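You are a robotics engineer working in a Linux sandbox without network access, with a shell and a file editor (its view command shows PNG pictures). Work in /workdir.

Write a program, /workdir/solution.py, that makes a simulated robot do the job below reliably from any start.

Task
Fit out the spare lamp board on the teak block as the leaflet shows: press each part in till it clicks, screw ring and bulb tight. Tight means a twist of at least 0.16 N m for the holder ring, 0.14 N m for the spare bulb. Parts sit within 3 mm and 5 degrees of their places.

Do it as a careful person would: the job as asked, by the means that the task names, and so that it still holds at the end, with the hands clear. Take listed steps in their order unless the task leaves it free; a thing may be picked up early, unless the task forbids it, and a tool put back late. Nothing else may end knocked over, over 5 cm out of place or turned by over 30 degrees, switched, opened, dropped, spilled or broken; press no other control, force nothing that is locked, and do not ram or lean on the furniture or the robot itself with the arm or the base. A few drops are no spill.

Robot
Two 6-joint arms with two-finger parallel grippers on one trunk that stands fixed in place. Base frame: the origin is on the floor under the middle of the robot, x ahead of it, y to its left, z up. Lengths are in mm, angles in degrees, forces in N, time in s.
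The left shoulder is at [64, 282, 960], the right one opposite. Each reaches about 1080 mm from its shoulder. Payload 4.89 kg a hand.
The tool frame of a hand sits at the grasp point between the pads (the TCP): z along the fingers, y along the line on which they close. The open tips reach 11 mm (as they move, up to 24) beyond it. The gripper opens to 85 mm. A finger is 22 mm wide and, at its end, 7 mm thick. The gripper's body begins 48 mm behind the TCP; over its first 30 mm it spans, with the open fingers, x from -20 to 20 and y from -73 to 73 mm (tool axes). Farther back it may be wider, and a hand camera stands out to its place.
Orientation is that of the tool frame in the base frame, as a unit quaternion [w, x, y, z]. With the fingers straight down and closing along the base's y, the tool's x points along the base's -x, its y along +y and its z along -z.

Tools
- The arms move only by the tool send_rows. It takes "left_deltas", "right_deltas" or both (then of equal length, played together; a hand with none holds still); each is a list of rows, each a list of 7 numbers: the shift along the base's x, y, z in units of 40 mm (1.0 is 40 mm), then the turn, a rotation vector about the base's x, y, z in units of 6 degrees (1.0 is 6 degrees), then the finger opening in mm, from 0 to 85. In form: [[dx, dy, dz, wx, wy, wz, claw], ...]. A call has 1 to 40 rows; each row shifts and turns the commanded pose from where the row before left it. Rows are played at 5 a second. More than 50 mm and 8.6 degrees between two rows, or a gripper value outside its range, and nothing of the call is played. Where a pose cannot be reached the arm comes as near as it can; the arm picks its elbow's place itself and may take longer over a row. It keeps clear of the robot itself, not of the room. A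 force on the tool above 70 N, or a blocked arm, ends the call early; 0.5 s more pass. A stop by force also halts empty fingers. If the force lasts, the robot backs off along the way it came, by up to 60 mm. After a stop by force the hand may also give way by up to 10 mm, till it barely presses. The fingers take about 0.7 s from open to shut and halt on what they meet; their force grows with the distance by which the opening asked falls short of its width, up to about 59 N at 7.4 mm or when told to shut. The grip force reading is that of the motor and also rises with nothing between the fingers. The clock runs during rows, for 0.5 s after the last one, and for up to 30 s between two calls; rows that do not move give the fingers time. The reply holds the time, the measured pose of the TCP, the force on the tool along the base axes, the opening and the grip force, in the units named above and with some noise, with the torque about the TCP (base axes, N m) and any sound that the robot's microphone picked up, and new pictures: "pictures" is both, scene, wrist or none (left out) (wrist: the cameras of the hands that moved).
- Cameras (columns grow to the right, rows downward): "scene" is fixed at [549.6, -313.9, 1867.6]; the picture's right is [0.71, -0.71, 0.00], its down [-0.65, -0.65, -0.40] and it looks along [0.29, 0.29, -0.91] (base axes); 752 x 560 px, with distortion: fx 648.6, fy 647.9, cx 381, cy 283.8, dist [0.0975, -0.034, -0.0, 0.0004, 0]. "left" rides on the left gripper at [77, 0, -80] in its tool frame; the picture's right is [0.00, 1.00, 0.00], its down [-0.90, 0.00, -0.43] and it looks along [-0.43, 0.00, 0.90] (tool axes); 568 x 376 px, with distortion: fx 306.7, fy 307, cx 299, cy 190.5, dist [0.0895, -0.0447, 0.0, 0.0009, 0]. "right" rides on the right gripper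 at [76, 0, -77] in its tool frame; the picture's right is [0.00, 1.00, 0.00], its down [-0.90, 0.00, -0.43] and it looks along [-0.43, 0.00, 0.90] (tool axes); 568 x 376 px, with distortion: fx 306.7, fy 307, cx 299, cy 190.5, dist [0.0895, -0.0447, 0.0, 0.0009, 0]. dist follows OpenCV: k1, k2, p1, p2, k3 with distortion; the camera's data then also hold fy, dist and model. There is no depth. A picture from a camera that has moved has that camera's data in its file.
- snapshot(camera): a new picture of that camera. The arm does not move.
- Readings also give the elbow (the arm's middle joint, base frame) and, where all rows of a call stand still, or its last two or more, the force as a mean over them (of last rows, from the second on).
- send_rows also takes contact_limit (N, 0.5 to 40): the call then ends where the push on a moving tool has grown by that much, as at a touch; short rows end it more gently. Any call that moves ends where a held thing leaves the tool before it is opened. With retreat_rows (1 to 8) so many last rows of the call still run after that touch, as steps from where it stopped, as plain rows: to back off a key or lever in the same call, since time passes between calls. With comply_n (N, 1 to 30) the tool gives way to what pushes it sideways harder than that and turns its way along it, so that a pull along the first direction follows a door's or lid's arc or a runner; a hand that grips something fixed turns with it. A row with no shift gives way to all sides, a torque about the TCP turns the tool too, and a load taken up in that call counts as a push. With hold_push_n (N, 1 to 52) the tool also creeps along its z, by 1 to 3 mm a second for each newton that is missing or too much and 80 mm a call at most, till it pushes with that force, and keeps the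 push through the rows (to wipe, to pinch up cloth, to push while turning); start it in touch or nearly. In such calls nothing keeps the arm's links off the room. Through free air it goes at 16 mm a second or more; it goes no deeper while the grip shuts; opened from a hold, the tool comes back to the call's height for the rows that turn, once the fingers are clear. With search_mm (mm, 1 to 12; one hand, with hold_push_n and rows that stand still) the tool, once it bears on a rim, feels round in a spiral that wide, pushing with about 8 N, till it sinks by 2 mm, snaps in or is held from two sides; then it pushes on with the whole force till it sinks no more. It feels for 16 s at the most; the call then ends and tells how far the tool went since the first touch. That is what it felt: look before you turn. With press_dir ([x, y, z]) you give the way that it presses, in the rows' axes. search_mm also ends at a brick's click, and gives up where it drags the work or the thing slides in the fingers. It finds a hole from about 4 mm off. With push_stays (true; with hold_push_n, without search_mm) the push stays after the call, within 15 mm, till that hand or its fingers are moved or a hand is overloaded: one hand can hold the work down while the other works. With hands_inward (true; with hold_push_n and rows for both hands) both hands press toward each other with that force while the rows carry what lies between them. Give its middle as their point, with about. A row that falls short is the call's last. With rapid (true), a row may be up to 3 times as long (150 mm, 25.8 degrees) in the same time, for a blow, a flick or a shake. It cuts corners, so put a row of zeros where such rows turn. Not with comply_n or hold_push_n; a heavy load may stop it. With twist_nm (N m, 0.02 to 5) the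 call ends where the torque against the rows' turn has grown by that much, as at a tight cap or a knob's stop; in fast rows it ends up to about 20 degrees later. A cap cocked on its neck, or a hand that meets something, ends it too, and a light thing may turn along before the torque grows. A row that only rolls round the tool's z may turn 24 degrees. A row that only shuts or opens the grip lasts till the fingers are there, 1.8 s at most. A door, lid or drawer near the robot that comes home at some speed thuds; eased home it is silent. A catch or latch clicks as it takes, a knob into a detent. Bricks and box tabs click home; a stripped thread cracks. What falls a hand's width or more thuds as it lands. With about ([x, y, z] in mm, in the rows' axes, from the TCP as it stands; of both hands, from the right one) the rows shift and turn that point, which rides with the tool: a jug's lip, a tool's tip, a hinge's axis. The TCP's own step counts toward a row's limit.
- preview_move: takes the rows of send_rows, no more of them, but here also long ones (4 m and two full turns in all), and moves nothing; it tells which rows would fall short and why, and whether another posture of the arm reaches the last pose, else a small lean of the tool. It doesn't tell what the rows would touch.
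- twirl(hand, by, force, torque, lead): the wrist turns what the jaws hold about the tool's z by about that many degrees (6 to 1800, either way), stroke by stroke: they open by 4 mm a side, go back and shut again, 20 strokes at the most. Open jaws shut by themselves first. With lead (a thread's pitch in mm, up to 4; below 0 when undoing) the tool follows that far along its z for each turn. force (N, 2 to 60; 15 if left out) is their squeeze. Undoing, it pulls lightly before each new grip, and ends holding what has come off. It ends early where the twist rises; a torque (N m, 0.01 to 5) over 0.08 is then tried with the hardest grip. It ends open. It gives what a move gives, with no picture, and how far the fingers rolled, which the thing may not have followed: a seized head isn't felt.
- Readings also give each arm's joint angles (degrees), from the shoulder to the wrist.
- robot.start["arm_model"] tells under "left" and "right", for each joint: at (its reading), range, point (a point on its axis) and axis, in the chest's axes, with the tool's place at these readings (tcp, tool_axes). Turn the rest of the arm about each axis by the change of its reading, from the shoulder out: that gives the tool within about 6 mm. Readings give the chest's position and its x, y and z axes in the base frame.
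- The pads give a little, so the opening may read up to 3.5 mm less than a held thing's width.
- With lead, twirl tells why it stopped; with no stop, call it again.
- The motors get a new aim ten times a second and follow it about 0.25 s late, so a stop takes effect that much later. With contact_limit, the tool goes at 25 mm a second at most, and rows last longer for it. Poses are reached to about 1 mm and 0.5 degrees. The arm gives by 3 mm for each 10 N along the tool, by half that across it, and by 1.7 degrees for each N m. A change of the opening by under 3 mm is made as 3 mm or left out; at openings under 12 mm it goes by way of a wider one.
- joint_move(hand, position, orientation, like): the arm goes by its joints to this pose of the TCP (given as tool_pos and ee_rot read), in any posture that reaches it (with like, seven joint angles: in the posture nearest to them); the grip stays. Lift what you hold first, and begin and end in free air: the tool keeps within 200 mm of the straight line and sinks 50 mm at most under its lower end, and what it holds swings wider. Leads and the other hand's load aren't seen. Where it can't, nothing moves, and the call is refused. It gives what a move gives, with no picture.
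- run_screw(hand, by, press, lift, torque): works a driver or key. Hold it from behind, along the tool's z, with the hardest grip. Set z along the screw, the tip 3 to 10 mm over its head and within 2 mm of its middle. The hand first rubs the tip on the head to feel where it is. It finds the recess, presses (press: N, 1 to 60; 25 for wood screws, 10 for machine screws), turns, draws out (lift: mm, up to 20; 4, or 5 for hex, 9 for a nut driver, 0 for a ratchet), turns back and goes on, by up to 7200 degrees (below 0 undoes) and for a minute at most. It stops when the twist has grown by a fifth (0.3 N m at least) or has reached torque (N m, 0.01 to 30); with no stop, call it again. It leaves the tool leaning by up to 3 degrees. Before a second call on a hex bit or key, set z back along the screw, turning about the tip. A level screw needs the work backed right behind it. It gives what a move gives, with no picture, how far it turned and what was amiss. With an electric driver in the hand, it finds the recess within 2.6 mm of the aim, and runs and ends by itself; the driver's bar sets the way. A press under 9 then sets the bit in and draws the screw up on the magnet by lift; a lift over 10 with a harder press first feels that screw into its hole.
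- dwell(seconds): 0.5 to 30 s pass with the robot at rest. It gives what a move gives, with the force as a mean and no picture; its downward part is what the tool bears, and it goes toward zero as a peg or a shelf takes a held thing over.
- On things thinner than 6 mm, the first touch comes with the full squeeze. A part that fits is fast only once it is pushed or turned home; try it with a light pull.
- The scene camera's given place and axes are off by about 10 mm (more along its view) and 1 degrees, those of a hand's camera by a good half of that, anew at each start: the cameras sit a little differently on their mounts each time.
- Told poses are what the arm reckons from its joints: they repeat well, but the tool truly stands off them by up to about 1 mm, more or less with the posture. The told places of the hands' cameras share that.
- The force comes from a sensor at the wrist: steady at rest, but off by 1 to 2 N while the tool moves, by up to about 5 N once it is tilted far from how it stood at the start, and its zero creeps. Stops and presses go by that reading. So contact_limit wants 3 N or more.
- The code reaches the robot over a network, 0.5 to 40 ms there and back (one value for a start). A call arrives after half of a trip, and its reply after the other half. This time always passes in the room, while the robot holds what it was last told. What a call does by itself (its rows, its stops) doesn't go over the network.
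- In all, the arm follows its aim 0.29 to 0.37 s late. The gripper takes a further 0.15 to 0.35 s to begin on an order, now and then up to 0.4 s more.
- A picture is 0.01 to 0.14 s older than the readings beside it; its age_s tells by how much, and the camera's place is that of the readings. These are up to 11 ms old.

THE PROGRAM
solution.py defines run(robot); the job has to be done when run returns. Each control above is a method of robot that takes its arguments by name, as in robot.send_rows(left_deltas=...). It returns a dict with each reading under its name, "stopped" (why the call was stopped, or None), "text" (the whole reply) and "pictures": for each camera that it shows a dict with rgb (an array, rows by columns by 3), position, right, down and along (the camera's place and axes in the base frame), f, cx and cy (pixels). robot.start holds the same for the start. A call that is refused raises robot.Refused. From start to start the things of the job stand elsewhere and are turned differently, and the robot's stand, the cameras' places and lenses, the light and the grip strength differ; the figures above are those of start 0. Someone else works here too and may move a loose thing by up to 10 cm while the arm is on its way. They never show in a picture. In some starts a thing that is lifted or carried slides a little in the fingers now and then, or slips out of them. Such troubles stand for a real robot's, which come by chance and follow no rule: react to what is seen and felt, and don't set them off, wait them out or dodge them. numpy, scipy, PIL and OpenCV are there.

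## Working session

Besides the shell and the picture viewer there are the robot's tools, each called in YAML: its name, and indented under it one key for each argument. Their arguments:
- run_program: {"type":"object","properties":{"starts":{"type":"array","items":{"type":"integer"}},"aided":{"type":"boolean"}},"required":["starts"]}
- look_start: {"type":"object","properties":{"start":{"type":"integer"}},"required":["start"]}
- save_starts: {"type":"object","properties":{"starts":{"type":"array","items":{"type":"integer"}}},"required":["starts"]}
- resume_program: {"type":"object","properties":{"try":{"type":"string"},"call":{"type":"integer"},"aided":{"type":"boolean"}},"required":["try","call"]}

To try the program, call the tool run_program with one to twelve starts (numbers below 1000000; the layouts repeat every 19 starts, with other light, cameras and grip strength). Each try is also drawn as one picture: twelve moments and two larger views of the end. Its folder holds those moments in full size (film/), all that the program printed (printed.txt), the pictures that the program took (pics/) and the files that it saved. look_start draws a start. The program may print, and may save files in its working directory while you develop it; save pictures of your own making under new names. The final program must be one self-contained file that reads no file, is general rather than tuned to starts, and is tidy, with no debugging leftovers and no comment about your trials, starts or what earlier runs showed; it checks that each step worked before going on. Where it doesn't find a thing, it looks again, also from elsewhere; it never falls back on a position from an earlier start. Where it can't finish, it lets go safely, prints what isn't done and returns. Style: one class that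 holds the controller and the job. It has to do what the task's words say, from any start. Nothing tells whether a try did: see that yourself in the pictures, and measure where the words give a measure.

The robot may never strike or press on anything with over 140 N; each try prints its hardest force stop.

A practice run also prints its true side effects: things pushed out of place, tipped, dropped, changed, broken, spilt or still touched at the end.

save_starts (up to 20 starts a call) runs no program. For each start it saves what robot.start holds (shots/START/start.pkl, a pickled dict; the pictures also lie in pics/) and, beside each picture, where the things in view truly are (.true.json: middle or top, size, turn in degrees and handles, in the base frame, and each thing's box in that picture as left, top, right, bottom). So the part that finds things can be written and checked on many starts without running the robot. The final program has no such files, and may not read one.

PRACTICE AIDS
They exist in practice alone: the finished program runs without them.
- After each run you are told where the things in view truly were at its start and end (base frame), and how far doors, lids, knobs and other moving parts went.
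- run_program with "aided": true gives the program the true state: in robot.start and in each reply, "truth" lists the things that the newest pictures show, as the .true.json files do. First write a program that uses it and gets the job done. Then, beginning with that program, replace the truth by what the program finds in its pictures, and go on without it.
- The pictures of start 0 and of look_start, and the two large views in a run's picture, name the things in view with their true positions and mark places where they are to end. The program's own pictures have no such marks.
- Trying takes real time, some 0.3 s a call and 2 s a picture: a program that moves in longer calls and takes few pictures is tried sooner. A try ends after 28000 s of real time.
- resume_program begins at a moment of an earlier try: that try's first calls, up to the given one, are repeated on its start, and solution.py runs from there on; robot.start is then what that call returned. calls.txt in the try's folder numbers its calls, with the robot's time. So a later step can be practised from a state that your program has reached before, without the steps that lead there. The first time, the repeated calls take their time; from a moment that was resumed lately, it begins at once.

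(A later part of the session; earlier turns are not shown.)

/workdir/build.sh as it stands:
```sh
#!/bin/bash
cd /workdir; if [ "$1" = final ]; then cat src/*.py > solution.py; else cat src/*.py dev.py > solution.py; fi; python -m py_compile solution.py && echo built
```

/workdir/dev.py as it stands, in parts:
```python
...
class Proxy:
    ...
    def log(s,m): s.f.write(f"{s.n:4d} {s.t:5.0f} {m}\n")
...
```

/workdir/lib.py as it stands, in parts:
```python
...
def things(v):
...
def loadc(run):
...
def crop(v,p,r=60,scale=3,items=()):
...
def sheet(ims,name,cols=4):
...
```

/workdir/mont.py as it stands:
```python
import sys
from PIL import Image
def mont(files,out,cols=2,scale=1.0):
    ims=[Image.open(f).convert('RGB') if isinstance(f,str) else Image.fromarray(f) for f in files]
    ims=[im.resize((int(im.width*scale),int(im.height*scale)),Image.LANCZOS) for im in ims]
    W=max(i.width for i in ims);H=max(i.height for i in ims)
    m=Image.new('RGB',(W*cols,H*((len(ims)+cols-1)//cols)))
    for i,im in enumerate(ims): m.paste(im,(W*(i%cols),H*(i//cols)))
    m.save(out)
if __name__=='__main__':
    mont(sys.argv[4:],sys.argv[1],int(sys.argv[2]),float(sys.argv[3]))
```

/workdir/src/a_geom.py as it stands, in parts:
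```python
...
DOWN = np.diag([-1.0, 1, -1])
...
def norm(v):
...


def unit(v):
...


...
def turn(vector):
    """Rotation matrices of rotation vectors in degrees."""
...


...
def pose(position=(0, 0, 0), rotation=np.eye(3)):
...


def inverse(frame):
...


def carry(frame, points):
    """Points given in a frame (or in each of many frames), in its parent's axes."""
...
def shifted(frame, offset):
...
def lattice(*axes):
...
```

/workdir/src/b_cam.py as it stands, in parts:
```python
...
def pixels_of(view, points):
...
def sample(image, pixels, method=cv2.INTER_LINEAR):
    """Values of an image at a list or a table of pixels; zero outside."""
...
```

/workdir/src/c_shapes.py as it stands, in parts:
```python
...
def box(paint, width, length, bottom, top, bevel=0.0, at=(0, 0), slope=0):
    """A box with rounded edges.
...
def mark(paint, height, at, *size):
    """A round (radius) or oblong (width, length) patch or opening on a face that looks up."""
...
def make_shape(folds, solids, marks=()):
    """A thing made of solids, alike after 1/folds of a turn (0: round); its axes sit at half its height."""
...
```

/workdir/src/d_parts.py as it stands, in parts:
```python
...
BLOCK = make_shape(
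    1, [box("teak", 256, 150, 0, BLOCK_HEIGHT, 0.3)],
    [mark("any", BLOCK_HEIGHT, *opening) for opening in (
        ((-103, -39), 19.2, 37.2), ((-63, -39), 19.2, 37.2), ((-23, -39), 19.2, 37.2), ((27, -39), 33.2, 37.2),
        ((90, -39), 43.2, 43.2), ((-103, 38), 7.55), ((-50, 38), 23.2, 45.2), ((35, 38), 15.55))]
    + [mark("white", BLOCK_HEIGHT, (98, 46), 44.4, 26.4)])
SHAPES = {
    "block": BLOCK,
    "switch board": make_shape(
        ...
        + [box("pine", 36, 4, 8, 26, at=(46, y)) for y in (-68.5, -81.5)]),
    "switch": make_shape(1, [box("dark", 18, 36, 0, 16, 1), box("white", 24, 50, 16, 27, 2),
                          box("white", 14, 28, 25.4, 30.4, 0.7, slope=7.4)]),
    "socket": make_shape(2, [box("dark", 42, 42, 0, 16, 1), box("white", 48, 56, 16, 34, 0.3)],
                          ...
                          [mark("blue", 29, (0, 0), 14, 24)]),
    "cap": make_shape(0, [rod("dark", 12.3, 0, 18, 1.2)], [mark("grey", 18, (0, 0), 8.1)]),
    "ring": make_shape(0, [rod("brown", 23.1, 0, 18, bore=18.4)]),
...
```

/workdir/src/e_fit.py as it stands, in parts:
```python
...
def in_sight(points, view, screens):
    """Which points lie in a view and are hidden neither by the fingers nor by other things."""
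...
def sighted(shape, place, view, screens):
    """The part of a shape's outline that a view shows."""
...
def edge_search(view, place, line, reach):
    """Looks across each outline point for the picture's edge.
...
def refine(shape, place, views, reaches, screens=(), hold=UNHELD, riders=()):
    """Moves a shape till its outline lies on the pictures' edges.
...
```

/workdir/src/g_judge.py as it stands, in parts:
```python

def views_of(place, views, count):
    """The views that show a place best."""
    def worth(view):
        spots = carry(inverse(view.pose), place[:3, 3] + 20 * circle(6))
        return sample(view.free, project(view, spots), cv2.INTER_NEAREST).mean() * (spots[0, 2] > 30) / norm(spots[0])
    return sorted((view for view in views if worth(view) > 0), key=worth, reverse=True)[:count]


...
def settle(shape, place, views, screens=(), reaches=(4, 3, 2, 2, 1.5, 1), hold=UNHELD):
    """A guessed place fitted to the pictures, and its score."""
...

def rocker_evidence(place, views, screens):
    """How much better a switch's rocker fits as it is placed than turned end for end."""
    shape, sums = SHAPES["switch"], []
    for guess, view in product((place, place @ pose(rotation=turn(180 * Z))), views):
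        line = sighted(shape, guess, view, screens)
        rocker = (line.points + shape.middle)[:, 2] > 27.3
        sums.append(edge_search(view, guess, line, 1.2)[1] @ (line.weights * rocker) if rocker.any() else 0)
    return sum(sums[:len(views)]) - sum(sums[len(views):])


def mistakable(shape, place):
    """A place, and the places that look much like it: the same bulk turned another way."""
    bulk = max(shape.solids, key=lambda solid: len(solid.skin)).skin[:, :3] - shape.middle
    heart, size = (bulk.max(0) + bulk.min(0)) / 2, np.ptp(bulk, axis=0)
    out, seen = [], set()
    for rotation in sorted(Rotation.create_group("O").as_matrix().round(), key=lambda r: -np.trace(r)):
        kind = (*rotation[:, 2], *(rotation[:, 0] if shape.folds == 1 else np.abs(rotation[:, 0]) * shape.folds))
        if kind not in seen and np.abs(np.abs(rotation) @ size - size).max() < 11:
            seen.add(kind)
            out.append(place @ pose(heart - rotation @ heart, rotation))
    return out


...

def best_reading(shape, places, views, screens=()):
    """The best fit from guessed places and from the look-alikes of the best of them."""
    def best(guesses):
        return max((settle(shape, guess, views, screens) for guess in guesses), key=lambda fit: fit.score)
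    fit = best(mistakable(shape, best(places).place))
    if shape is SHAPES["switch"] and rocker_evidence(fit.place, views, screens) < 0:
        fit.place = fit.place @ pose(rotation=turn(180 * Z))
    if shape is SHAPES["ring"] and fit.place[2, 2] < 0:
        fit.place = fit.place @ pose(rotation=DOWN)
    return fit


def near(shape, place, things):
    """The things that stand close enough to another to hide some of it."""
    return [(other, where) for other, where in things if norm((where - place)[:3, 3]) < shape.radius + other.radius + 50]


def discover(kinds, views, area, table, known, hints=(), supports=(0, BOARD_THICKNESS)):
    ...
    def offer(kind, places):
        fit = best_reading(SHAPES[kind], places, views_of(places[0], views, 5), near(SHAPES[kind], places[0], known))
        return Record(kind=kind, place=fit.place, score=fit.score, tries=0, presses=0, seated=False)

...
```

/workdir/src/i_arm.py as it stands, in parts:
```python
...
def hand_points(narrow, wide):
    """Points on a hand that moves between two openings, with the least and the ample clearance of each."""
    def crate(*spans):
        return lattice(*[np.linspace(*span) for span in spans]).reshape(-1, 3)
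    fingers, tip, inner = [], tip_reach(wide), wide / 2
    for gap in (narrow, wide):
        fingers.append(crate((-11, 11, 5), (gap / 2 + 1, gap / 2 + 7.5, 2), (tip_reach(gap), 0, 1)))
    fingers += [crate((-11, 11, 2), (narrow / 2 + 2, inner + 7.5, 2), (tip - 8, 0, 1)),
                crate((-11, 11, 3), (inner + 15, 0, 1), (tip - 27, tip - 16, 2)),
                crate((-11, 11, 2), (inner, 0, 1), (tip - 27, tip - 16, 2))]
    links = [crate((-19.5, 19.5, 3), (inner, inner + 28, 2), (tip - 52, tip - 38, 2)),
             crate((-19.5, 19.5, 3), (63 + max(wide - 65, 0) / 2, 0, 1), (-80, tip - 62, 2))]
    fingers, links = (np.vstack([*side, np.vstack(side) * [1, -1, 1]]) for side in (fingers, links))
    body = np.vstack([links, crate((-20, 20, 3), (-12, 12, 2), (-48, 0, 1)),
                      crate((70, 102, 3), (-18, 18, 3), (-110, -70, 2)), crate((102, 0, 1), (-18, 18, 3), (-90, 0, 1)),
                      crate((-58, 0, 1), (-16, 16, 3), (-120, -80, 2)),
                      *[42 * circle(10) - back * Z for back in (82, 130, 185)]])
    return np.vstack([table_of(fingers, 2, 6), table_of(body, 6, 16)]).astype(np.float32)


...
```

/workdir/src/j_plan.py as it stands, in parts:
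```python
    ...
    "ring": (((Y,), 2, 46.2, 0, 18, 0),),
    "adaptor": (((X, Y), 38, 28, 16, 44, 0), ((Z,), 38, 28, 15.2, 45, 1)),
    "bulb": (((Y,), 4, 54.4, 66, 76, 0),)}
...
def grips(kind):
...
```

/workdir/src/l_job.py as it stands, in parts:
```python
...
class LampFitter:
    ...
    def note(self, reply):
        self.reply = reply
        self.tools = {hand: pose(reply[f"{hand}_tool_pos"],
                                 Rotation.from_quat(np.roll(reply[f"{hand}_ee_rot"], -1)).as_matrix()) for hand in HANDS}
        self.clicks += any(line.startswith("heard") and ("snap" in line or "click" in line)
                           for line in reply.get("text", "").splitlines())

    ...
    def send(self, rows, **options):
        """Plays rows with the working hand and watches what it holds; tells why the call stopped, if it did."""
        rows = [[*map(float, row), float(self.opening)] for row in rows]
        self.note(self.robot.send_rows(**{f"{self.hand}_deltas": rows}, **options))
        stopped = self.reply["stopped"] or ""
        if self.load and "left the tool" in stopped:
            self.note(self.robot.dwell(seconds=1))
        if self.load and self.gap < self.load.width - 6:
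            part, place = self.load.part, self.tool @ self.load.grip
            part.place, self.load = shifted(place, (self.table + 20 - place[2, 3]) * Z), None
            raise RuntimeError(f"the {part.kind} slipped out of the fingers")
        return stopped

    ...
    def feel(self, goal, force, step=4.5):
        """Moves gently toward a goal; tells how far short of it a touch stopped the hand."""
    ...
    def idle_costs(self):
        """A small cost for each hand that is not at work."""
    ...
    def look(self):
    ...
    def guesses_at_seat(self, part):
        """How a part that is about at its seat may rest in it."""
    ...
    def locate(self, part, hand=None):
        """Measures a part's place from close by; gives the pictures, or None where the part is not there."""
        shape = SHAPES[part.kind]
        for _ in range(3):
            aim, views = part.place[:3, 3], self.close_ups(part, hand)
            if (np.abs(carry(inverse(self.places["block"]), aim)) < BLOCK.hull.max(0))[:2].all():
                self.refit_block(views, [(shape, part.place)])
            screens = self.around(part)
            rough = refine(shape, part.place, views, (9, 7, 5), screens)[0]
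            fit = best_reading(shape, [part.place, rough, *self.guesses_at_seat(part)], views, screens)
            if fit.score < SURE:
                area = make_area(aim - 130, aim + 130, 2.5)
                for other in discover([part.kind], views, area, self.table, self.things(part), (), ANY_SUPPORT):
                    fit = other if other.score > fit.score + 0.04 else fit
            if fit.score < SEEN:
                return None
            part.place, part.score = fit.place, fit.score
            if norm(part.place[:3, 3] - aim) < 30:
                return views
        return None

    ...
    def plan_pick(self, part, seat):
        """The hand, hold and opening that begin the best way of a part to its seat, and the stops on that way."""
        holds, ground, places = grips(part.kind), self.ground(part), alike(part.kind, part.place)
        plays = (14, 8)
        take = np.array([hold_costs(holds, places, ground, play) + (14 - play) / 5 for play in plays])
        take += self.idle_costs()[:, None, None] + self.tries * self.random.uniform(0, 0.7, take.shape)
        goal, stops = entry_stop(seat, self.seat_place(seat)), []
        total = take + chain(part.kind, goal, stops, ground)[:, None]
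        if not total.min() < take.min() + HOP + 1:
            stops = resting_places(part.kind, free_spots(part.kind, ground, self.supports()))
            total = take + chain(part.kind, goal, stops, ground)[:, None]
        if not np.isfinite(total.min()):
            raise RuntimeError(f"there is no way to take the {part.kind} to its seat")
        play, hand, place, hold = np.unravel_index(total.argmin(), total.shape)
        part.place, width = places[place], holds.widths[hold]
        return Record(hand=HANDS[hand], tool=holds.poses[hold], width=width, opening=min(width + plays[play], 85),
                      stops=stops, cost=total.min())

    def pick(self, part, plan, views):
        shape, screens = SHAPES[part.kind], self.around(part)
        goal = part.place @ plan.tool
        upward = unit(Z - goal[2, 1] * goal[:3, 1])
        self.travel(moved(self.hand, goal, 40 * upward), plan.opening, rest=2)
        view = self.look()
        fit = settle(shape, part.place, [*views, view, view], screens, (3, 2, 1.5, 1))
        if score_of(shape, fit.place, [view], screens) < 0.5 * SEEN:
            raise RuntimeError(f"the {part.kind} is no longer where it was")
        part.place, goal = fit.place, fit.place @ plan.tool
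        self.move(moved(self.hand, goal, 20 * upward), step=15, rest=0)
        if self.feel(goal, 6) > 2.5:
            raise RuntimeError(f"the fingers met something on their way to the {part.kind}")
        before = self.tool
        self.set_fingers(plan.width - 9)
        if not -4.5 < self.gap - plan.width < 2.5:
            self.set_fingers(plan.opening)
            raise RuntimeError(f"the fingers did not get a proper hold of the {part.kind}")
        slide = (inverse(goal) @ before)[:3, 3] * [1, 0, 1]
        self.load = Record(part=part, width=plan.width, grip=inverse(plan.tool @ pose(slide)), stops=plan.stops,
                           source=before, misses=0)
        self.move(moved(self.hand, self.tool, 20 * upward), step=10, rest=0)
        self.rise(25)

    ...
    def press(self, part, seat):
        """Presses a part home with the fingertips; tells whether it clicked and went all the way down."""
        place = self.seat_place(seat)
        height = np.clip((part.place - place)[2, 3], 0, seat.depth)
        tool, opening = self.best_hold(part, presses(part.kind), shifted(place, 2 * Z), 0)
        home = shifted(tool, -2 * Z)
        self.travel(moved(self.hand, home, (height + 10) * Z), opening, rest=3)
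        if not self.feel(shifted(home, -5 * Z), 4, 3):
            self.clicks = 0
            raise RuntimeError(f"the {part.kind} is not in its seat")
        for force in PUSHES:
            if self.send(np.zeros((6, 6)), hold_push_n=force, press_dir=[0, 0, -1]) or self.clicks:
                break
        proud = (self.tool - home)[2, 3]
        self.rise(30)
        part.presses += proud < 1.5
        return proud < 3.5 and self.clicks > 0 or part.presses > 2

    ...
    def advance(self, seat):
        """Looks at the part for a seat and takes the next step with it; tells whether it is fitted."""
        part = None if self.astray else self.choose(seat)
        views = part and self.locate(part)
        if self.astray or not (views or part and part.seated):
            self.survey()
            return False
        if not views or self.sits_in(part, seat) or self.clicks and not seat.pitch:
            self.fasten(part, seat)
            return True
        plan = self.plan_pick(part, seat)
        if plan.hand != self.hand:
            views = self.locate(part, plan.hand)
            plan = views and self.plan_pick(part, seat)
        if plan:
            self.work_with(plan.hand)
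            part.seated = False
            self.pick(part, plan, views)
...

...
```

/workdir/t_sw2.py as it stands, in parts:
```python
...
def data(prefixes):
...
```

```bash
cd /workdir && python - <<'EOF'
import re
def sub(f,a,b,n=1):
    s=open(f).read(); assert s.count(a)>=1,(f,a); assert n!=1 or s.count(a)==1,(f,a,s.count(a)); open(f,'w').write(s.replace(a,b))
sub('src/d_parts.py','''SHAPES = {
    "block": BLOCK,''','''SWITCH_BODY = [box("dark", 18, 36, 0, 16, 1), box("white", 24, 50, 16, 27, 2)]
ROCKERLESS = make_shape(2, SWITCH_BODY)
ROCKER = box("white", 14.3, 27.4, 25.6, 30.6, 0.7, slope=6.8)
SHAPES = {
    "block": BLOCK,''')
sub('src/d_parts.py','''make_shape(1, [box("dark", 18, 36, 0, 16, 1), box("white", 24, 50, 16, 27, 2),
                          box("white", 14, 28, 25.4, 30.4, 0.7, slope=7.4)]),''','''make_shape(1, [*SWITCH_BODY, ROCKER]),''')
sub('src/d_parts.py','[mark("grey", 18, (0, 0), 8.1)]','[mark("any", 18, (0, 0), 8.1)]')
s=open('src/g_judge.py').read()
a=s.index('def rocker_evidence'); b=s.index('def mistakable')
s=s[:a]+'''def crown_found(shape, place, views, screens, height, radius):
    """How much of a shape's outline over a height and within a radius shows in the pictures, less what is missing."""
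    total = 0.0
    for view in views:
        line = sighted(shape, place, view, screens)
        crown = (line.points[:, 2] + shape.middle[2] > height) & (norm(line.points[:, :2]) < radius)
        if crown.any():
            total += (edge_search(view, place, line, 1.2)[1] - 0.3) @ (line.weights * crown)
    return total


@lru_cache
def rocker_faces():
    """Points well inside each face of a switch's rocker, and the face's normal."""
    frame = pose(30.6 * Z - SHAPES["switch"].middle, turn(6.8 * X))
    across, along, down = np.linspace(-6.4, 6.4, 19), np.linspace(-12.9, 12.9, 38), np.arange(-0.7, -5, -0.7)
    grids = (lattice(across, along, [0]), lattice([7.2], along, down), lattice([-7.2], along, down), lattice(across, [13.7], down))
    faces = [carry(frame, grid.reshape(-1, 3)) for grid in grids]
    return [(face[face[:, 2] + SHAPES["switch"].middle[2] > 27.5], frame[:3, :3] @ normal)
            for face, normal in zip(faces, (Z, X, -X, Y))]


def rocker_unevenness(place, views, screens):
    """How uneven the shade is within the faces of a switch's rocker; each face is even where it truly lies."""
    total = 0.2
    for view in views:
        shade = np.log(cv2.GaussianBlur(view.rgb.mean(-1, np.float32), (0, 0), 0.6) + 12)
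        for face, normal in rocker_faces():
            points = carry(place, face)
            facing = place[:3, :3] @ normal @ unit(view.pose[:3, 3] - points[0])
            points = points[in_sight(points, view, [*screens, (SHAPES["switch"], place)])]
            if facing > 0.1 and len(points) > 4:
                total += facing * len(points) * sample(shade, pixels_of(view, points)).var()
    return total


def rocker_evidence(place, views, screens):
    """How much better a switch's rocker fits as it is placed than turned end for end."""
    lift = pose(ROCKERLESS.middle - SHAPES["switch"].middle)
    place = refine(ROCKERLESS, place @ lift, views, (3, 2, 1.5, 1), screens)[0] @ inverse(lift)
    this, other = (crown_found(SHAPES["switch"], guess, views, screens, 27.3, 20)
                   - 10 * np.log(rocker_unevenness(guess, views, screens)) for guess in (place, place @ ABOUT_FACE))
    return this - other


'''+s[b:]
a=s.index('def best_reading'); b=s.index('def near(')
s=s[:a]+'''def best_reading(shape, places, views, screens=(), belief=0 * Y):
    """The best fit from guessed places and from the look-alikes of the best of them.

    belief is the way in which a switch's rocker was last seen to rise, times the evidence for that.
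    """
    def best(guesses):
        return max((settle(shape, guess, views, screens) for guess in guesses), key=lambda fit: fit.score)

    fit, lead = best(mistakable(shape, best(places).place)), 0
    if shape is SHAPES["switch"]:
        lead = rocker_evidence(fit.place, views, screens) + belief @ fit.place[:3, 1]
        fit = best([fit.place @ ABOUT_FACE]) if lead < 0 else fit
    elif shape is SHAPES["cap"]:
        fit.place = max(fit.place, fit.place @ UPSIDE_DOWN, key=lambda place: crown_found(shape, place, views, screens, 17.9, 9))
    elif shape is SHAPES["ring"] and fit.place[2, 2] < 0:
        fit.place = fit.place @ UPSIDE_DOWN
    fit.lead = min(abs(lead), 6)
    return fit


'''+s[b:]
s=s.replace('''

def views_of(place''','''

ABOUT_FACE, UPSIDE_DOWN = pose(rotation=turn(180 * Z)), pose(rotation=DOWN)


def views_of(place''',1)
s=s.replace("score=fit.score, tries=0, presses=0, seated=False)","score=fit.score, lead=0, tries=0, presses=0, seated=False)")
open('src/g_judge.py','w').write(s)
sub('src/l_job.py','''*self.guesses_at_seat(part)], views, screens)''','''*self.guesses_at_seat(part)], views, screens,
                               part.lead * part.place[:3, 1])''')
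sub('src/l_job.py','part.place, part.score = fit.place, fit.score','part.place, part.score, part.lead = fit.place, fit.score, fit.lead')
sub('src/l_job.py','''        self.clicks += any(line.startswith("heard") and ("snap" in line or "click" in line)
                           for line in reply.get("text", "").splitlines())''','''        heard = " ".join(line for line in reply.get("text", "").splitlines() if line.startswith("heard"))
        self.clicks += heard.count("snap") + heard.count("click") - heard.count("pop")''')
sub('src/l_job.py','press_dir=[0, 0, -1]) or self.clicks:','press_dir=[0, 0, -1]) or self.clicks > 0:')
sub('src/l_job.py','return proud < 3.5 and self.clicks > 0 or part.presses > 2','return proud < 1.8 and self.clicks > 0 or part.presses > 2')
sub('src/l_job.py','or self.clicks and not seat.pitch:','or self.clicks > 0 and not seat.pitch:')
sub('src/l_job.py','part.place, self.load = shifted(place, (self.table + 20 - place[2, 3]) * Z), None','part.place, part.lead, self.load = shifted(place, (self.table + 20 - place[2, 3]) * Z), 0, None')
sub('src/j_plan.py','((Z,), 38, 28, 15.2, 45, 1)','((Z,), 22, 4, 0, 45, 2)')
EOF
head -5 src/g_judge.py; cat > t1.py <<'EOF'
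from t_sw2 import *
D=data(['014'])
for up in (1,0): print(np.sort([rocker_evidence(d.place,d.views,d.screens) for d in D if d.up==up]).round(0))
for run,ns,c in (('014_start1',(399,401),(801.6,304.2,776.4)),('014_start1',(416,418),(744.4,248.9,780.1)),('014_start2',(473,475),(644.4,475.7,772.2)),('014_start2',(490,492),(692.8,249.7,780)),('014_start1',(436,438),(844.2,-65.6,817.5)),('014_start2',(510,512),(795.2,-14,817.4))):
    vs=[look(run,n) for n in ns]; p=[p for k,p in vs[0].d.loose if k=='cap'][0]; C=SHAPES['cap']
    f=best_reading(C,[p],vs); print(f.place[:3,2],f.score,[crown_found(C,q,vs,(),17.9,9) for q in (f.place,f.place@UPSIDE_DOWN)])
print(len(grips('adaptor').widths),np.unique(grips('adaptor').widths,return_counts=True))
EOF
python t1.py
```

```text
ABOUT_FACE, UPSIDE_DOWN = pose(rotation=turn(180 * Z)), pose(rotation=DOWN)


[ 3.  5.  6.  6.  7.  8. 11. 12. 14. 14. 15. 17. 18. 20. 20. 21. 21. 22. 22. 23. 23. 23. 24. 24. 25. 26. 26. 27. 28. 29. 29.]
[-3.  9. 12. 12. 13. 14. 14. 14. 15. 15. 16. 16. 19. 21. 22. 22. 23. 23. 25. 25. 25. 25. 26. 27. 27. 27. 27. 28. 28. 29. 33. 41.]
[-0.01  0.    1.  ] 0.7162303184014935 [np.float64(4.255569020444031), 0.0]
[-0.04  1.    0.03] 0.6578636273363475 [np.float64(9.466291498682075), 0.0]
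[0.02 0.42 0.91] 0.5171674888229618 [np.float64(7.613571474299683), 0.0]
[0.02 1.   0.04] 0.6426407124152214 [np.float64(8.599069991938556), np.float64(-5.117104817751308)]
[ 0.02 -0.02  1.  ] 0.596813405328748 [np.float64(16.0304562883776), 0.0]
[0.02 0.01 1.  ] 0.5743663070471574 [np.float64(15.598641510475545), 0.0]
4064 (array([28., 38., 45.]), array([1512, 1512, 1040]))
```

```bash
cd /workdir && python - <<'EOF'
def sub(f,a,b):
    s=open(f).read(); assert s.count(a)==1,(f,a,s.count(a)); open(f,'w').write(s.replace(a,b))
sub('src/l_job.py','''        take += self.idle_costs()[:, None, None] + self.tries * self.random.uniform(0, 0.7, take.shape)
''','''        take += self.idle_costs()[:, None, None]
        for balk in part.balks:
            take += 2 * (np.abs(((places[:, None] @ holds.poses) * balk)[..., :3, 1:3].sum(-2)) > 0.96).all(-1)
''')
sub('src/l_job.py','''        if self.feel(goal, 6) > 2.5:
            raise RuntimeError(f"the fingers met something on their way to the {part.kind}")
        before = self.tool''','''        part.balks.append(goal)
        if self.feel(goal, 6) > 6.5:
            raise RuntimeError(f"the fingers met something on their way to the {part.kind}")
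        before = self.tool''')
sub('src/l_job.py','''        slide = (inverse(goal) @ before)''','''        part.balks.pop()
        slide = (inverse(goal) @ before)''')
sub('src/g_judge.py','lead=0, tries=0,','lead=0, balks=[], tries=0,')
sub('src/i_arm.py','''    fingers += [crate((-11, 11, 2), (narrow / 2 + 2, inner + 7.5, 2), (tip - 8, 0, 1)),
                crate((-11, 11, 3), (inner + 15, 0, 1), (tip - 27, tip - 16, 2)),''','''    fingers += [crate((-11, 11, 2), (narrow / 2 + 2, inner + 7.5, 2), (tip - 8, 0, 1)),
                crate((-11, 11, 3), (inner + 15, 0, 1), (tip - 27, tip - 16, 2)),
                crate((-11, 11, 3), (inner + 18, 0, 1), (tip - 30, tip - 20, 2)),''')
EOF
cat > t1.py <<'EOF'
from lib import *
V=loadc('003_start3'); vs=[v for v in V if 'lens' in v.tag]
t=things(vs[0])['pilot lens']; print(t,[v.tag for v in V if v.tag!='survey'][:60])
sheet([crop(v,t['centre'],90,1.7) for v in vs[:4]],'a')
EOF
python t1.py; cat t_plan.py
```

```text
from lib import *
F=pickle.load(open('found.pkl','rb'))
def supports(d):
    bare=cv2.resize(cv2.erode(cv2.morphologyEx(d['bare'].astype(np.uint8),cv2.MORPH_CLOSE,disc(4)),disc(2)),GROUND.size[::-1],interpolation=cv2.INTER_NEAREST)>0
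    out=[(bare,d['table'])]
    for n in('switch board','lamp board'):
        loc=carry(inverse(d['big'][n]),GROUND.points+d['table']*Z)
        out.append(((np.abs(loc[...,:2])<SHAPES[n].hull[:,:2].max(0)).all(-1),d['table']+8))
    return out
def desc(T): return f"t{angle_between(T[:3,2],-Z):.0f}{'lo' if T[2,0]<-.05 else 'hi'}"
if __name__=='__main__':
  t0=time.time(); print({k:len(grips(k).costs) for k in FACES},time.time()-t0)
  for run,d in F.items():
    if len(sys.argv)>1 and run not in sys.argv: continue
    loose=list(d['found']); fixed=[(SHAPES[n],T) for n,T in d['big'].items()]; room=(d['H']+d['table']).astype(np.float32); sup=supports(d); out=[]; t0=time.time()
    for seat in SEATS:
        k=seat.kind; c=[p for p in loose if p[0]==k]; place=d['big']['block']@seat.place
        if c:
            part=c[0]; loose=[p for p in loose if p is not part]; T=part[1]
            if k=='ring' and T[2,2]<0: T=T@pose(rotation=DOWN)
            g=make_ground(room,fixed+[(SHAPES[n],P) for n,P in loose]); H=grips(k); goal=entry_stop(seat,place)
            pl=alike(k,T); take=np.minimum(hold_costs(H,pl,g,14),hold_costs(H,pl,g,8)+1)
            tot=take.min(1)+chain(k,goal,[],g); stops=[]; direct=tot.min()
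            if direct>take.min()+HOP+1.5 or not np.isfinite(direct):
                stops=resting_places(k,free_spots(k,g,sup)); tot=take.min(1)+chain(k,goal,stops,g)
            h,i=np.unravel_index(tot.argmin(),tot.shape); s=f"{k[:4]}:{tot.min():.1f}"
            if np.isfinite(tot.min()):
                one=make_holds([(H.poses[i],H.widths[i],H.costs[i])])
                cs=[(stop_costs(one,st,g)[h,:,0],st) for st in [goal]+stops]; cc,st=min(cs,key=lambda x:x[0].min()); P=st.places[cc.argmin()]
                s+=f"{'LR'[h]} {desc(pl[take[h,:,i].argmin()]@H.poses[i])}>{desc(P@H.poses[i])}"+(f" d{seat.depth-(P[2,3]-place[2,3]):.0f}" if st.final else f" HOP(d={direct:.0f})")
            else: s+=f" FAIL take{take.min():.1f} goal{stop_costs(H,goal,g).min():.1f} stops{len(stops)}"
            if k in PRESSES:
                pc=hold_costs(presses(k),shifted(place,3*Z)[None],g,0).min()
                if pc>1.5: s+=f" press{pc:.1f}"
            out.append(s)
        fixed.append((SHAPES[k],place))
    print(run,f'{time.time()-t0:.0f}s',' | '.join(out))Traceback (most recent call last):
  File "/workdir/t1.py", line 3, in <module>
    t=things(vs[0])['pilot lens']; print(t,[v.tag for v in V if v.tag!='survey'][:60])
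             ~~^^^
IndexError: list index out of range
```

View /workdir/v/a.png

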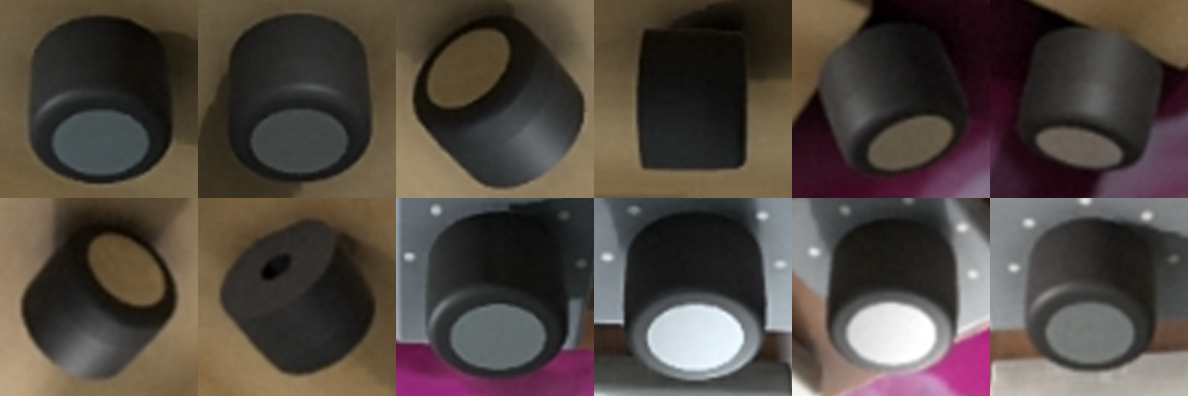

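```bash
cd /workdir && ./build.sh && timeout 500 python off.py | tail -4
```

```text
built
chain [466/309MB 53s]
adaptor [466/309MB 53s]
chain [466/309MB 53s]
bulb [466/309MB 53s]
```

run_program:
  starts: [3,4,18,0,8,10,12]
  aided: true

```text
start 3: the program ran to its end; ended at 1406 s after 660 calls; force stops 1, the hardest at 70 N; side effects: none; picture: runs/015_start3/film.png
truly, at the start (base frame, mm): teak switch block middle [821.0, -132.0, 778.0], turned -95.0 degrees; switch insert middle [689.0, 242.0, 780.0], turned 132.0 degrees; switch insert middle [758.0, 367.0, 772.0], turned -24.0 degrees; switch insert middle [693.0, 359.0, 772.0], turned -6.0 degrees; fan regulator middle [738.0, 115.0, 786.0], turned -24.0 degrees; regulator cap middle [858.0, 286.0, 777.0], turned 122.0 degrees; fuse base middle [872.0, 368.0, 775.0], turned -153.0 degrees; fuse carrier middle [815.0, 155.0, 784.0], turned -90.0 degrees; pilot lens middle [764.0, 24.0, 771.0], turned -112.0 degrees; socket insert middle [713.0, -304.0, 783.0], turned 86.0 degrees; two pin adaptor middle [695.0, -498.0, 782.0], turned 71.0 degrees; batten holder middle [761.0, -384.0, 790.0], turned 94.0 degrees; holder ring middle [764.0, -469.0, 777.0], turned 10.0 degrees; spare bulb middle [837.0, -460.0, 818.0], turned -90.0 degrees; lamp parts board middle [767.0, -412.0, 773.0], turned -90.0 degrees; switch parts board middle [770.0, 175.0, 770.0], turned -90.0 degrees
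truly, at the end (base frame, mm): teak switch block middle [822.0, -132.0, 778.0], turned -95.0 degrees; switch insert middle [792.0, -26.0, 796.0], turned -96.0 degrees; switch insert middle [789.0, -66.0, 796.0], turned -96.0 degrees; switch insert middle [785.0, -106.0, 796.0], turned -95.0 degrees; fan regulator middle [781.0, -156.0, 799.0], turned 86.0 degrees; regulator cap middle [781.0, -156.0, 816.0], turned 165.0 degrees; fuse base middle [864.0, -85.0, 795.0], turned 86.0 degrees; fuse carrier middle [865.0, -86.0, 815.0], turned -94.0 degrees; pilot lens middle [764.0, 24.0, 771.0], turned -112.0 degrees; socket insert middle [775.0, -219.0, 797.0], turned -95.0 degrees; two pin adaptor middle [775.0, -219.0, 822.0], turned 85.0 degrees; batten holder middle [857.0, -170.0, 806.0], turned 86.0 degrees; holder ring middle [857.0, -170.0, 813.0], turned -90.0 degrees; spare bulb middle [857.0, -170.0, 858.0], turned -86.0 degrees
truly, parts that move: far lid corner tab turns from 90 (shut) to 0 (open) degrees: 0 at the start, 0 to 0 on the way, -0 at the end; near front hook tab turns from 90 (shut) to 0 (open) degrees: 36 at the start, -0 to 36 on the way, -0 at the end; near lid corner tab turns from 90 (shut) to 0 (open) degrees: 0 at the start, 0 to 0 on the way, 0 at the end; tuck flap turns from 90 (shut) to 0 (open) degrees: 0 at the start, 0 to 0 on the way, 0 at the end; far lid corner tab turns from 90 (shut) to 0 (open) degrees: 0 at the start, 0 to 0 on the way, 0 at the end; far lid corner tab turns from 90 (shut) to 0 (open) degrees: -0 at the start, -0 to -0 on the way, -0 at the end

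start 4: the program ran to its end; ended at 1383 s after 682 calls; force stops 0; side effects: none; picture: runs/015_start4/film.png
truly, at the start (base frame, mm): teak switch block middle [849.0, 6.0, 778.0], turned -100.0 degrees; switch insert middle [730.0, 480.0, 777.0], turned 141.0 degrees; switch insert middle [725.0, 392.0, 780.0], turned -115.0 degrees; switch insert middle [859.0, 511.0, 772.0], turned 157.0 degrees; fan regulator middle [762.0, 258.0, 786.0], turned -88.0 degrees; regulator cap middle [680.0, 502.0, 769.0], turned 5.0 degrees; fuse base middle [815.0, 370.0, 783.0], turned -90.0 degrees; fuse carrier middle [815.0, 305.0, 784.0], turned -90.0 degrees; pilot lens middle [872.0, 231.0, 772.0], turned 1.0 degrees; socket insert middle [713.0, -184.0, 785.0], turned -102.0 degrees; two pin adaptor middle [694.0, -340.0, 780.0], turned -164.0 degrees; batten holder middle [852.0, -202.0, 790.0], turned -165.0 degrees; holder ring middle [792.0, -352.0, 777.0], turned 75.0 degrees; spare bulb middle [883.0, -330.0, 818.0], turned -93.0 degrees; switch parts board middle [770.0, 325.0, 770.0], turned -90.0 degrees; lamp parts board middle [816.0, -278.0, 773.0], turned -93.0 degrees
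truly, at the end (base frame, mm): teak switch block middle [849.0, 6.0, 778.0], turned -100.0 degrees; switch insert middle [829.0, 114.0, 796.0], turned -100.0 degrees; switch insert middle [822.0, 74.0, 796.0], turned -99.0 degrees; switch insert middle [815.0, 35.0, 796.0], turned -99.0 degrees; fan regulator middle [806.0, -14.0, 799.0], turned -100.0 degrees; regulator cap middle [806.0, -14.0, 816.0], turned 1.0 degrees; fuse base middle [896.0, 48.0, 796.0], turned -100.0 degrees; fuse carrier middle [895.0, 48.0, 816.0], turned -100.0 degrees; pilot lens middle [905.0, 100.0, 798.0], turned 90.0 degrees; socket insert middle [795.0, -76.0, 797.0], turned -99.0 degrees; two pin adaptor middle [795.0, -76.0, 822.0], turned 81.0 degrees; batten holder middle [881.0, -36.0, 806.0], turned -177.0 degrees; holder ring middle [881.0, -36.0, 813.0], turned -9.0 degrees; spare bulb middle [881.0, -36.0, 858.0], turned 53.0 degrees
truly, parts that move: near front hook tab turns from 90 (shut) to 0 (open) degrees: 36 at the start, -0 to 36 on the way, 36 at the end; near lid corner tab turns from 90 (shut) to 0 (open) degrees: 0 at the start, 0 to 0 on the way, 0 at the end; far lid corner tab turns from 90 (shut) to 0 (open) degrees: -0 at the start, -0 to -0 on the way, -0 at the end; tuck flap turns from 90 (shut) to 0 (open) degrees: 0 at the start, 0 to 0 on the way, 0 at the end; far lid corner tab turns from 90 (shut) to 0 (open) degrees: 0 at the start, 0 to 0 on the way, 0 at the end; far lid corner tab turns from 90 (shut) to 0 (open) degrees: -0 at the start, -0 to -0 on the way, -0 at the end

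start 18: the program ran to its end; ended at 1610 s after 786 calls; force stops 0; side effects: none; picture: runs/015_start18/film.png
truly, at the start (base frame, mm): teak switch block middle [858.0, -34.0, 778.0], turned -97.0 degrees; switch insert middle [809.0, 459.0, 772.0], turned -11.0 degrees; switch insert middle [755.0, 460.0, 772.0], turned -1.0 degrees; switch insert middle [918.0, 473.0, 772.0], turned 144.0 degrees; fan regulator middle [776.0, 198.0, 786.0], turned -116.0 degrees; regulator cap middle [773.0, 340.0, 777.0], turned -77.0 degrees; fuse base middle [836.0, 315.0, 783.0], turned 83.0 degrees; fuse carrier middle [924.0, 291.0, 776.0], turned 0.0 degrees; pilot lens middle [784.0, 136.0, 779.0], turned 23.0 degrees; socket insert middle [757.0, -326.0, 785.0], turned 77.0 degrees; two pin adaptor middle [761.0, -433.0, 782.0], turned 179.0 degrees; batten holder middle [899.0, -244.0, 790.0], turned -90.0 degrees; holder ring middle [829.0, -415.0, 777.0], turned -83.0 degrees; spare bulb middle [912.0, -376.0, 818.0], turned -83.0 degrees; switch parts board middle [820.0, 275.0, 770.0], turned -90.0 degrees; lamp parts board middle [836.0, -337.0, 773.0], turned -83.0 degrees
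truly, at the end (base frame, mm): teak switch block middle [852.0, -35.0, 778.0], turned -97.0 degrees; switch insert middle [821.0, 33.0, 796.0], turned -97.0 degrees; switch insert middle [816.0, -7.0, 796.0], turned -97.0 degrees; switch insert middle [826.0, 72.0, 796.0], turned -96.0 degrees; fan regulator middle [810.0, -57.0, 799.0], turned 83.0 degrees; regulator cap middle [810.0, -57.0, 816.0], turned -178.0 degrees; fuse base middle [895.0, 10.0, 796.0], turned 82.0 degrees; fuse carrier middle [895.0, 10.0, 816.0], turned 82.0 degrees; pilot lens middle [902.0, 63.0, 798.0], turned -131.0 degrees; socket insert middle [802.0, -119.0, 797.0], turned 84.0 degrees; two pin adaptor middle [802.0, -118.0, 822.0], turned -96.0 degrees; batten holder middle [885.0, -74.0, 806.0], turned -127.0 degrees; holder ring middle [885.0, -74.0, 813.0], turned 159.0 degrees; spare bulb middle [885.0, -74.0, 858.0], turned -87.0 degrees
truly, parts that move: far lid corner tab turns from 90 (shut) to 0 (open) degrees: -0 at the start, -0 to -0 on the way, -0 at the end; near lid corner tab turns from 90 (shut) to 0 (open) degrees: 0 at the start, 0 to 0 on the way, 0 at the end; near front hook tab turns from 90 (shut) to 0 (open) degrees: 36 at the start, 36 to 36 on the way, 36 at the end; far lid corner tab turns from 90 (shut) to 0 (open) degrees: 0 at the start, 0 to 0 on the way, 0 at the end; far lid corner tab turns from 90 (shut) to 0 (open) degrees: -0 at the start, -0 to -0 on the way, -0 at the end; tuck flap turns from 90 (shut) to 0 (open) degrees: 0 at the start, 0 to 0 on the way, 0 at the end

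start 0: the program ran to its end; ended at 1419 s after 640 calls; force stops 1, the hardest at 70 N; side effects: none; picture: runs/015_start0/film.png
truly, at the start (base frame, mm): teak switch block middle [862.0, -60.0, 778.0], turned -178.0 degrees; switch insert middle [891.0, 338.0, 780.0], turned 150.0 degrees; switch insert middle [776.0, 353.0, 780.0], turned -26.0 degrees; switch insert middle [731.0, 470.0, 772.0], turned 178.0 degrees; fan regulator middle [794.0, 214.0, 786.0], turned 41.0 degrees; regulator cap middle [831.0, 315.0, 777.0], turned -140.0 degrees; fuse base middle [799.0, 473.0, 775.0], turned -27.0 degrees; fuse carrier middle [917.0, 423.0, 771.0], turned -149.0 degrees; pilot lens middle [865.0, 180.0, 784.0], turned -90.0 degrees; socket insert middle [810.0, -233.0, 785.0], turned -155.0 degrees; two pin adaptor middle [798.0, -394.0, 782.0], turned -5.0 degrees; batten holder middle [925.0, -200.0, 785.0], turned 105.0 degrees; holder ring middle [846.0, -319.0, 777.0], turned -89.0 degrees; spare bulb middle [928.0, -436.0, 785.0], turned -161.0 degrees; switch parts board middle [820.0, 275.0, 770.0], turned -90.0 degrees; lamp parts board middle [851.0, -319.0, 773.0], turned -89.0 degrees
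truly, at the end (base frame, mm): teak switch block middle [861.0, -59.0, 778.0], turned -178.0 degrees; switch insert middle [923.0, -18.0, 796.0], turned -178.0 degrees; switch insert middle [883.0, -20.0, 796.0], turned -177.0 degrees; switch insert middle [963.0, -17.0, 796.0], turned -178.0 degrees; fan regulator middle [833.0, -21.0, 799.0], turned 2.0 degrees; regulator cap middle [833.0, -21.0, 816.0], turned -5.0 degrees; fuse base middle [912.0, -96.0, 795.0], turned -178.0 degrees; fuse carrier middle [912.0, -95.0, 815.0], turned -178.0 degrees; pilot lens middle [965.0, -94.0, 798.0], turned -87.0 degrees; socket insert middle [770.0, -23.0, 797.0], turned 2.0 degrees; two pin adaptor middle [770.0, -23.0, 822.0], turned -178.0 degrees; batten holder middle [827.0, -98.0, 806.0], turned -73.0 degrees; holder ring middle [827.0, -98.0, 813.0], turned 164.0 degrees; spare bulb middle [827.0, -98.0, 858.0], turned -173.0 degrees
truly, parts that move: far lid corner tab turns from 90 (shut) to 0 (open) degrees: -0 at the start, -0 to -0 on the way, -0 at the end; near front hook tab turns from 90 (shut) to 0 (open) degrees: 36 at the start, 36 to 36 on the way, 36 at the end; near lid corner tab turns from 90 (shut) to 0 (open) degrees: 0 at the start, 0 to 0 on the way, 0 at the end; tuck flap turns from 90 (shut) to 0 (open) degrees: 0 at the start, 0 to 0 on the way, 0 at the end; far lid corner tab turns from 90 (shut) to 0 (open) degrees: 0 at the start, 0 to 0 on the way, 0 at the end; far lid corner tab turns from 90 (shut) to 0 (open) degrees: -0 at the start, -0 to -0 on the way, -0 at the end

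start 8: the program ran to its end; ended at 1365 s after 634 calls; force stops 0; side effects: none; picture: runs/015_start8/film.png
truly, at the start (base frame, mm): teak switch block middle [801.0, -64.0, 778.0], turned 0.0 degrees; switch insert middle [876.0, 379.0, 777.0], turned 46.0 degrees; switch insert middle [725.0, 272.0, 780.0], turned -177.0 degrees; switch insert middle [806.0, 287.0, 780.0], turned -124.0 degrees; fan regulator middle [688.0, 169.0, 786.0], turned 122.0 degrees; regulator cap middle [718.0, 385.0, 777.0], turned -47.0 degrees; fuse base middle [801.0, 400.0, 783.0], turned -169.0 degrees; fuse carrier middle [687.0, 440.0, 771.0], turned -76.0 degrees; pilot lens middle [793.0, 219.0, 779.0], turned 125.0 degrees; socket insert middle [791.0, -258.0, 785.0], turned -20.0 degrees; two pin adaptor middle [682.0, -359.0, 782.0], turned -72.0 degrees; batten holder middle [930.0, -260.0, 785.0], turned 55.0 degrees; holder ring middle [786.0, -410.0, 777.0], turned 97.0 degrees; spare bulb middle [871.0, -363.0, 818.0], turned -90.0 degrees; switch parts board middle [768.0, 278.0, 770.0], turned -93.0 degrees; lamp parts board middle [801.0, -315.0, 773.0], turned -90.0 degrees
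truly, at the end (base frame, mm): teak switch block middle [801.0, -52.0, 778.0], turned 2.0 degrees; switch insert middle [780.0, -92.0, 796.0], turned 2.0 degrees; switch insert middle [700.0, -95.0, 796.0], turned 2.0 degrees; switch insert middle [740.0, -93.0, 796.0], turned 2.0 degrees; fan regulator middle [830.0, -90.0, 799.0], turned -179.0 degrees; regulator cap middle [830.0, -90.0, 816.0], turned -7.0 degrees; fuse base middle [750.0, -16.0, 796.0], turned 1.0 degrees; fuse carrier middle [750.0, -17.0, 816.0], turned -179.0 degrees; pilot lens middle [697.0, -18.0, 798.0], turned -87.0 degrees; socket insert middle [893.0, -88.0, 797.0], turned -178.0 degrees; two pin adaptor middle [893.0, -88.0, 822.0], turned 2.0 degrees; batten holder middle [835.0, -13.0, 806.0], turned 161.0 degrees; holder ring middle [835.0, -13.0, 813.0], turned 23.0 degrees; spare bulb middle [835.0, -13.0, 858.0], turned 61.0 degrees
truly, parts that move: near front hook tab turns from 90 (shut) to 0 (open) degrees: -0 at the start, -0 to 36 on the way, 36 at the end; far lid corner tab turns from 90 (shut) to 0 (open) degrees: -0 at the start, -0 to -0 on the way, -0 at the end; tuck flap turns from 90 (shut) to 0 (open) degrees: 0 at the start, 0 to 0 on the way, 0 at the end; near lid corner tab turns from 90 (shut) to 0 (open) degrees: 0 at the start, 0 to 0 on the way, 0 at the end

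start 10: the program ran to its end; ended at 1316 s after 609 calls; force stops 0; side effects: none; picture: runs/015_start10/film.png
truly, at the start (base frame, mm): teak switch block middle [782.0, -19.0, 778.0], turned 103.0 degrees; switch insert middle [768.0, 473.0, 772.0], turned -126.0 degrees; switch insert middle [684.0, 393.0, 780.0], turned 84.0 degrees; switch insert middle [725.0, 260.0, 784.0], turned -90.0 degrees; fan regulator middle [740.0, 190.0, 786.0], turned 154.0 degrees; regulator cap middle [832.0, 458.0, 769.0], turned -17.0 degrees; fuse base middle [811.0, 345.0, 783.0], turned -102.0 degrees; fuse carrier middle [882.0, 286.0, 771.0], turned 4.0 degrees; pilot lens middle [916.0, 143.0, 771.0], turned -53.0 degrees; socket insert middle [701.0, -229.0, 784.0], turned -30.0 degrees; two pin adaptor middle [741.0, -416.0, 782.0], turned -8.0 degrees; batten holder middle [686.0, -329.0, 785.0], turned 84.0 degrees; holder ring middle [797.0, -213.0, 777.0], turned -95.0 degrees; spare bulb middle [872.0, -215.0, 791.0], turned 114.0 degrees; lamp parts board middle [817.0, -312.0, 773.0], turned -90.0 degrees; switch parts board middle [770.0, 275.0, 770.0], turned -90.0 degrees
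truly, at the end (base frame, mm): teak switch block middle [781.0, -20.0, 778.0], turned 103.0 degrees; switch insert middle [834.0, -72.0, 796.0], turned 102.0 degrees; switch insert middle [825.0, -33.0, 796.0], turned 103.0 degrees; switch insert middle [843.0, -111.0, 796.0], turned 103.0 degrees; fan regulator middle [813.0, 15.0, 799.0], turned 104.0 degrees; regulator cap middle [813.0, 15.0, 816.0], turned 81.0 degrees; fuse base middle [756.0, -77.0, 796.0], turned -76.0 degrees; fuse carrier middle [756.0, -77.0, 816.0], turned 104.0 degrees; pilot lens middle [768.0, -129.0, 798.0], turned 152.0 degrees; socket insert middle [799.0, 77.0, 797.0], turned -77.0 degrees; two pin adaptor middle [799.0, 77.0, 822.0], turned 103.0 degrees; batten holder middle [737.0, 6.0, 806.0], turned 24.0 degrees; holder ring middle [737.0, 6.0, 813.0], turned -88.0 degrees; spare bulb middle [737.0, 6.0, 858.0], turned -122.0 degrees
truly, parts that move: near front hook tab turns from 90 (shut) to 0 (open) degrees: -0 at the start, -0 to 36 on the way, 36 at the end; far lid corner tab turns from 90 (shut) to 0 (open) degrees: -0 at the start, -0 to -0 on the way, -0 at the end; tuck flap turns from 90 (shut) to 0 (open) degrees: 0 at the start, 0 to 0 on the way, 0 at the end; near lid corner tab turns from 90 (shut) to 0 (open) degrees: 0 at the start, 0 to 0 on the way, 0 at the end; far lid corner tab turns from 90 (shut) to 0 (open) degrees: 0 at the start, 0 to 0 on the way, 0 at the end; far lid corner tab turns from 90 (shut) to 0 (open) degrees: -0 at the start, -0 to -0 on the way, -0 at the end

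start 12: the program ran to its end; ended at 1389 s after 649 calls; force stops 0; side effects: none; picture: runs/015_start12/film.png
truly, at the start (base frame, mm): teak switch block middle [794.0, -111.0, 778.0], turned 18.0 degrees; switch insert middle [767.0, 355.0, 778.0], turned 74.0 degrees; switch insert middle [808.0, 212.0, 780.0], turned -126.0 degrees; switch insert middle [757.0, 185.0, 780.0], turned -171.0 degrees; fan regulator middle [689.0, 98.0, 786.0], turned -85.0 degrees; regulator cap middle [852.0, 332.0, 777.0], turned 46.0 degrees; fuse base middle [690.0, 401.0, 775.0], turned -99.0 degrees; fuse carrier middle [874.0, 236.0, 772.0], turned -1.0 degrees; pilot lens middle [750.0, 79.0, 779.0], turned 141.0 degrees; socket insert middle [681.0, -403.0, 783.0], turned 95.0 degrees; two pin adaptor middle [795.0, -289.0, 782.0], turned 115.0 degrees; batten holder middle [925.0, -310.0, 786.0], turned 50.0 degrees; holder ring middle [701.0, -294.0, 777.0], turned 40.0 degrees; spare bulb middle [814.0, -475.0, 789.0], turned -28.0 degrees; lamp parts board middle [800.0, -370.0, 773.0], turned -90.0 degrees; charging plug middle [858.0, -537.0, 763.0], turned -154.0 degrees
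truly, at the end (base frame, mm): teak switch block middle [794.0, -111.0, 778.0], turned 18.0 degrees; switch insert middle [784.0, -155.0, 796.0], turned 18.0 degrees; switch insert middle [746.0, -168.0, 796.0], turned 18.0 degrees; switch insert middle [708.0, -180.0, 796.0], turned 17.0 degrees; fan regulator middle [832.0, -140.0, 799.0], turned -162.0 degrees; regulator cap middle [832.0, -140.0, 816.0], turned 16.0 degrees; fuse base middle [734.0, -91.0, 796.0], turned -162.0 degrees; fuse carrier middle [735.0, -91.0, 816.0], turned -162.0 degrees; pilot lens middle [684.0, -107.0, 798.0], turned 123.0 degrees; socket insert middle [891.0, -120.0, 797.0], turned -162.0 degrees; two pin adaptor middle [892.0, -120.0, 822.0], turned 18.0 degrees; batten holder middle [815.0, -64.0, 806.0], turned 112.0 degrees; holder ring middle [815.0, -64.0, 813.0], turned -86.0 degrees; spare bulb middle [815.0, -64.0, 858.0], turned -82.0 degrees
truly, parts that move: near front hook tab turns from 90 (shut) to 0 (open) degrees: -0 at the start, -0 to 36 on the way, -0 at the end; far lid corner tab turns from 90 (shut) to 0 (open) degrees: -0 at the start, -0 to -0 on the way, -0 at the end; near lid corner tab turns from 90 (shut) to 0 (open) degrees: 0 at the start, 0 to 0 on the way, 0 at the end; tuck flap turns from 90 (shut) to 0 (open) degrees: 0 at the start, 0 to 0 on the way, 0 at the end; far lid corner tab turns from 90 (shut) to 0 (open) degrees: -0 at the start, -0 to -0 on the way, -0 at the end; far lid corner tab turns from 90 (shut) to 0 (open) degrees: 0 at the start, 0 to 0 on the way, 0 at the end
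```

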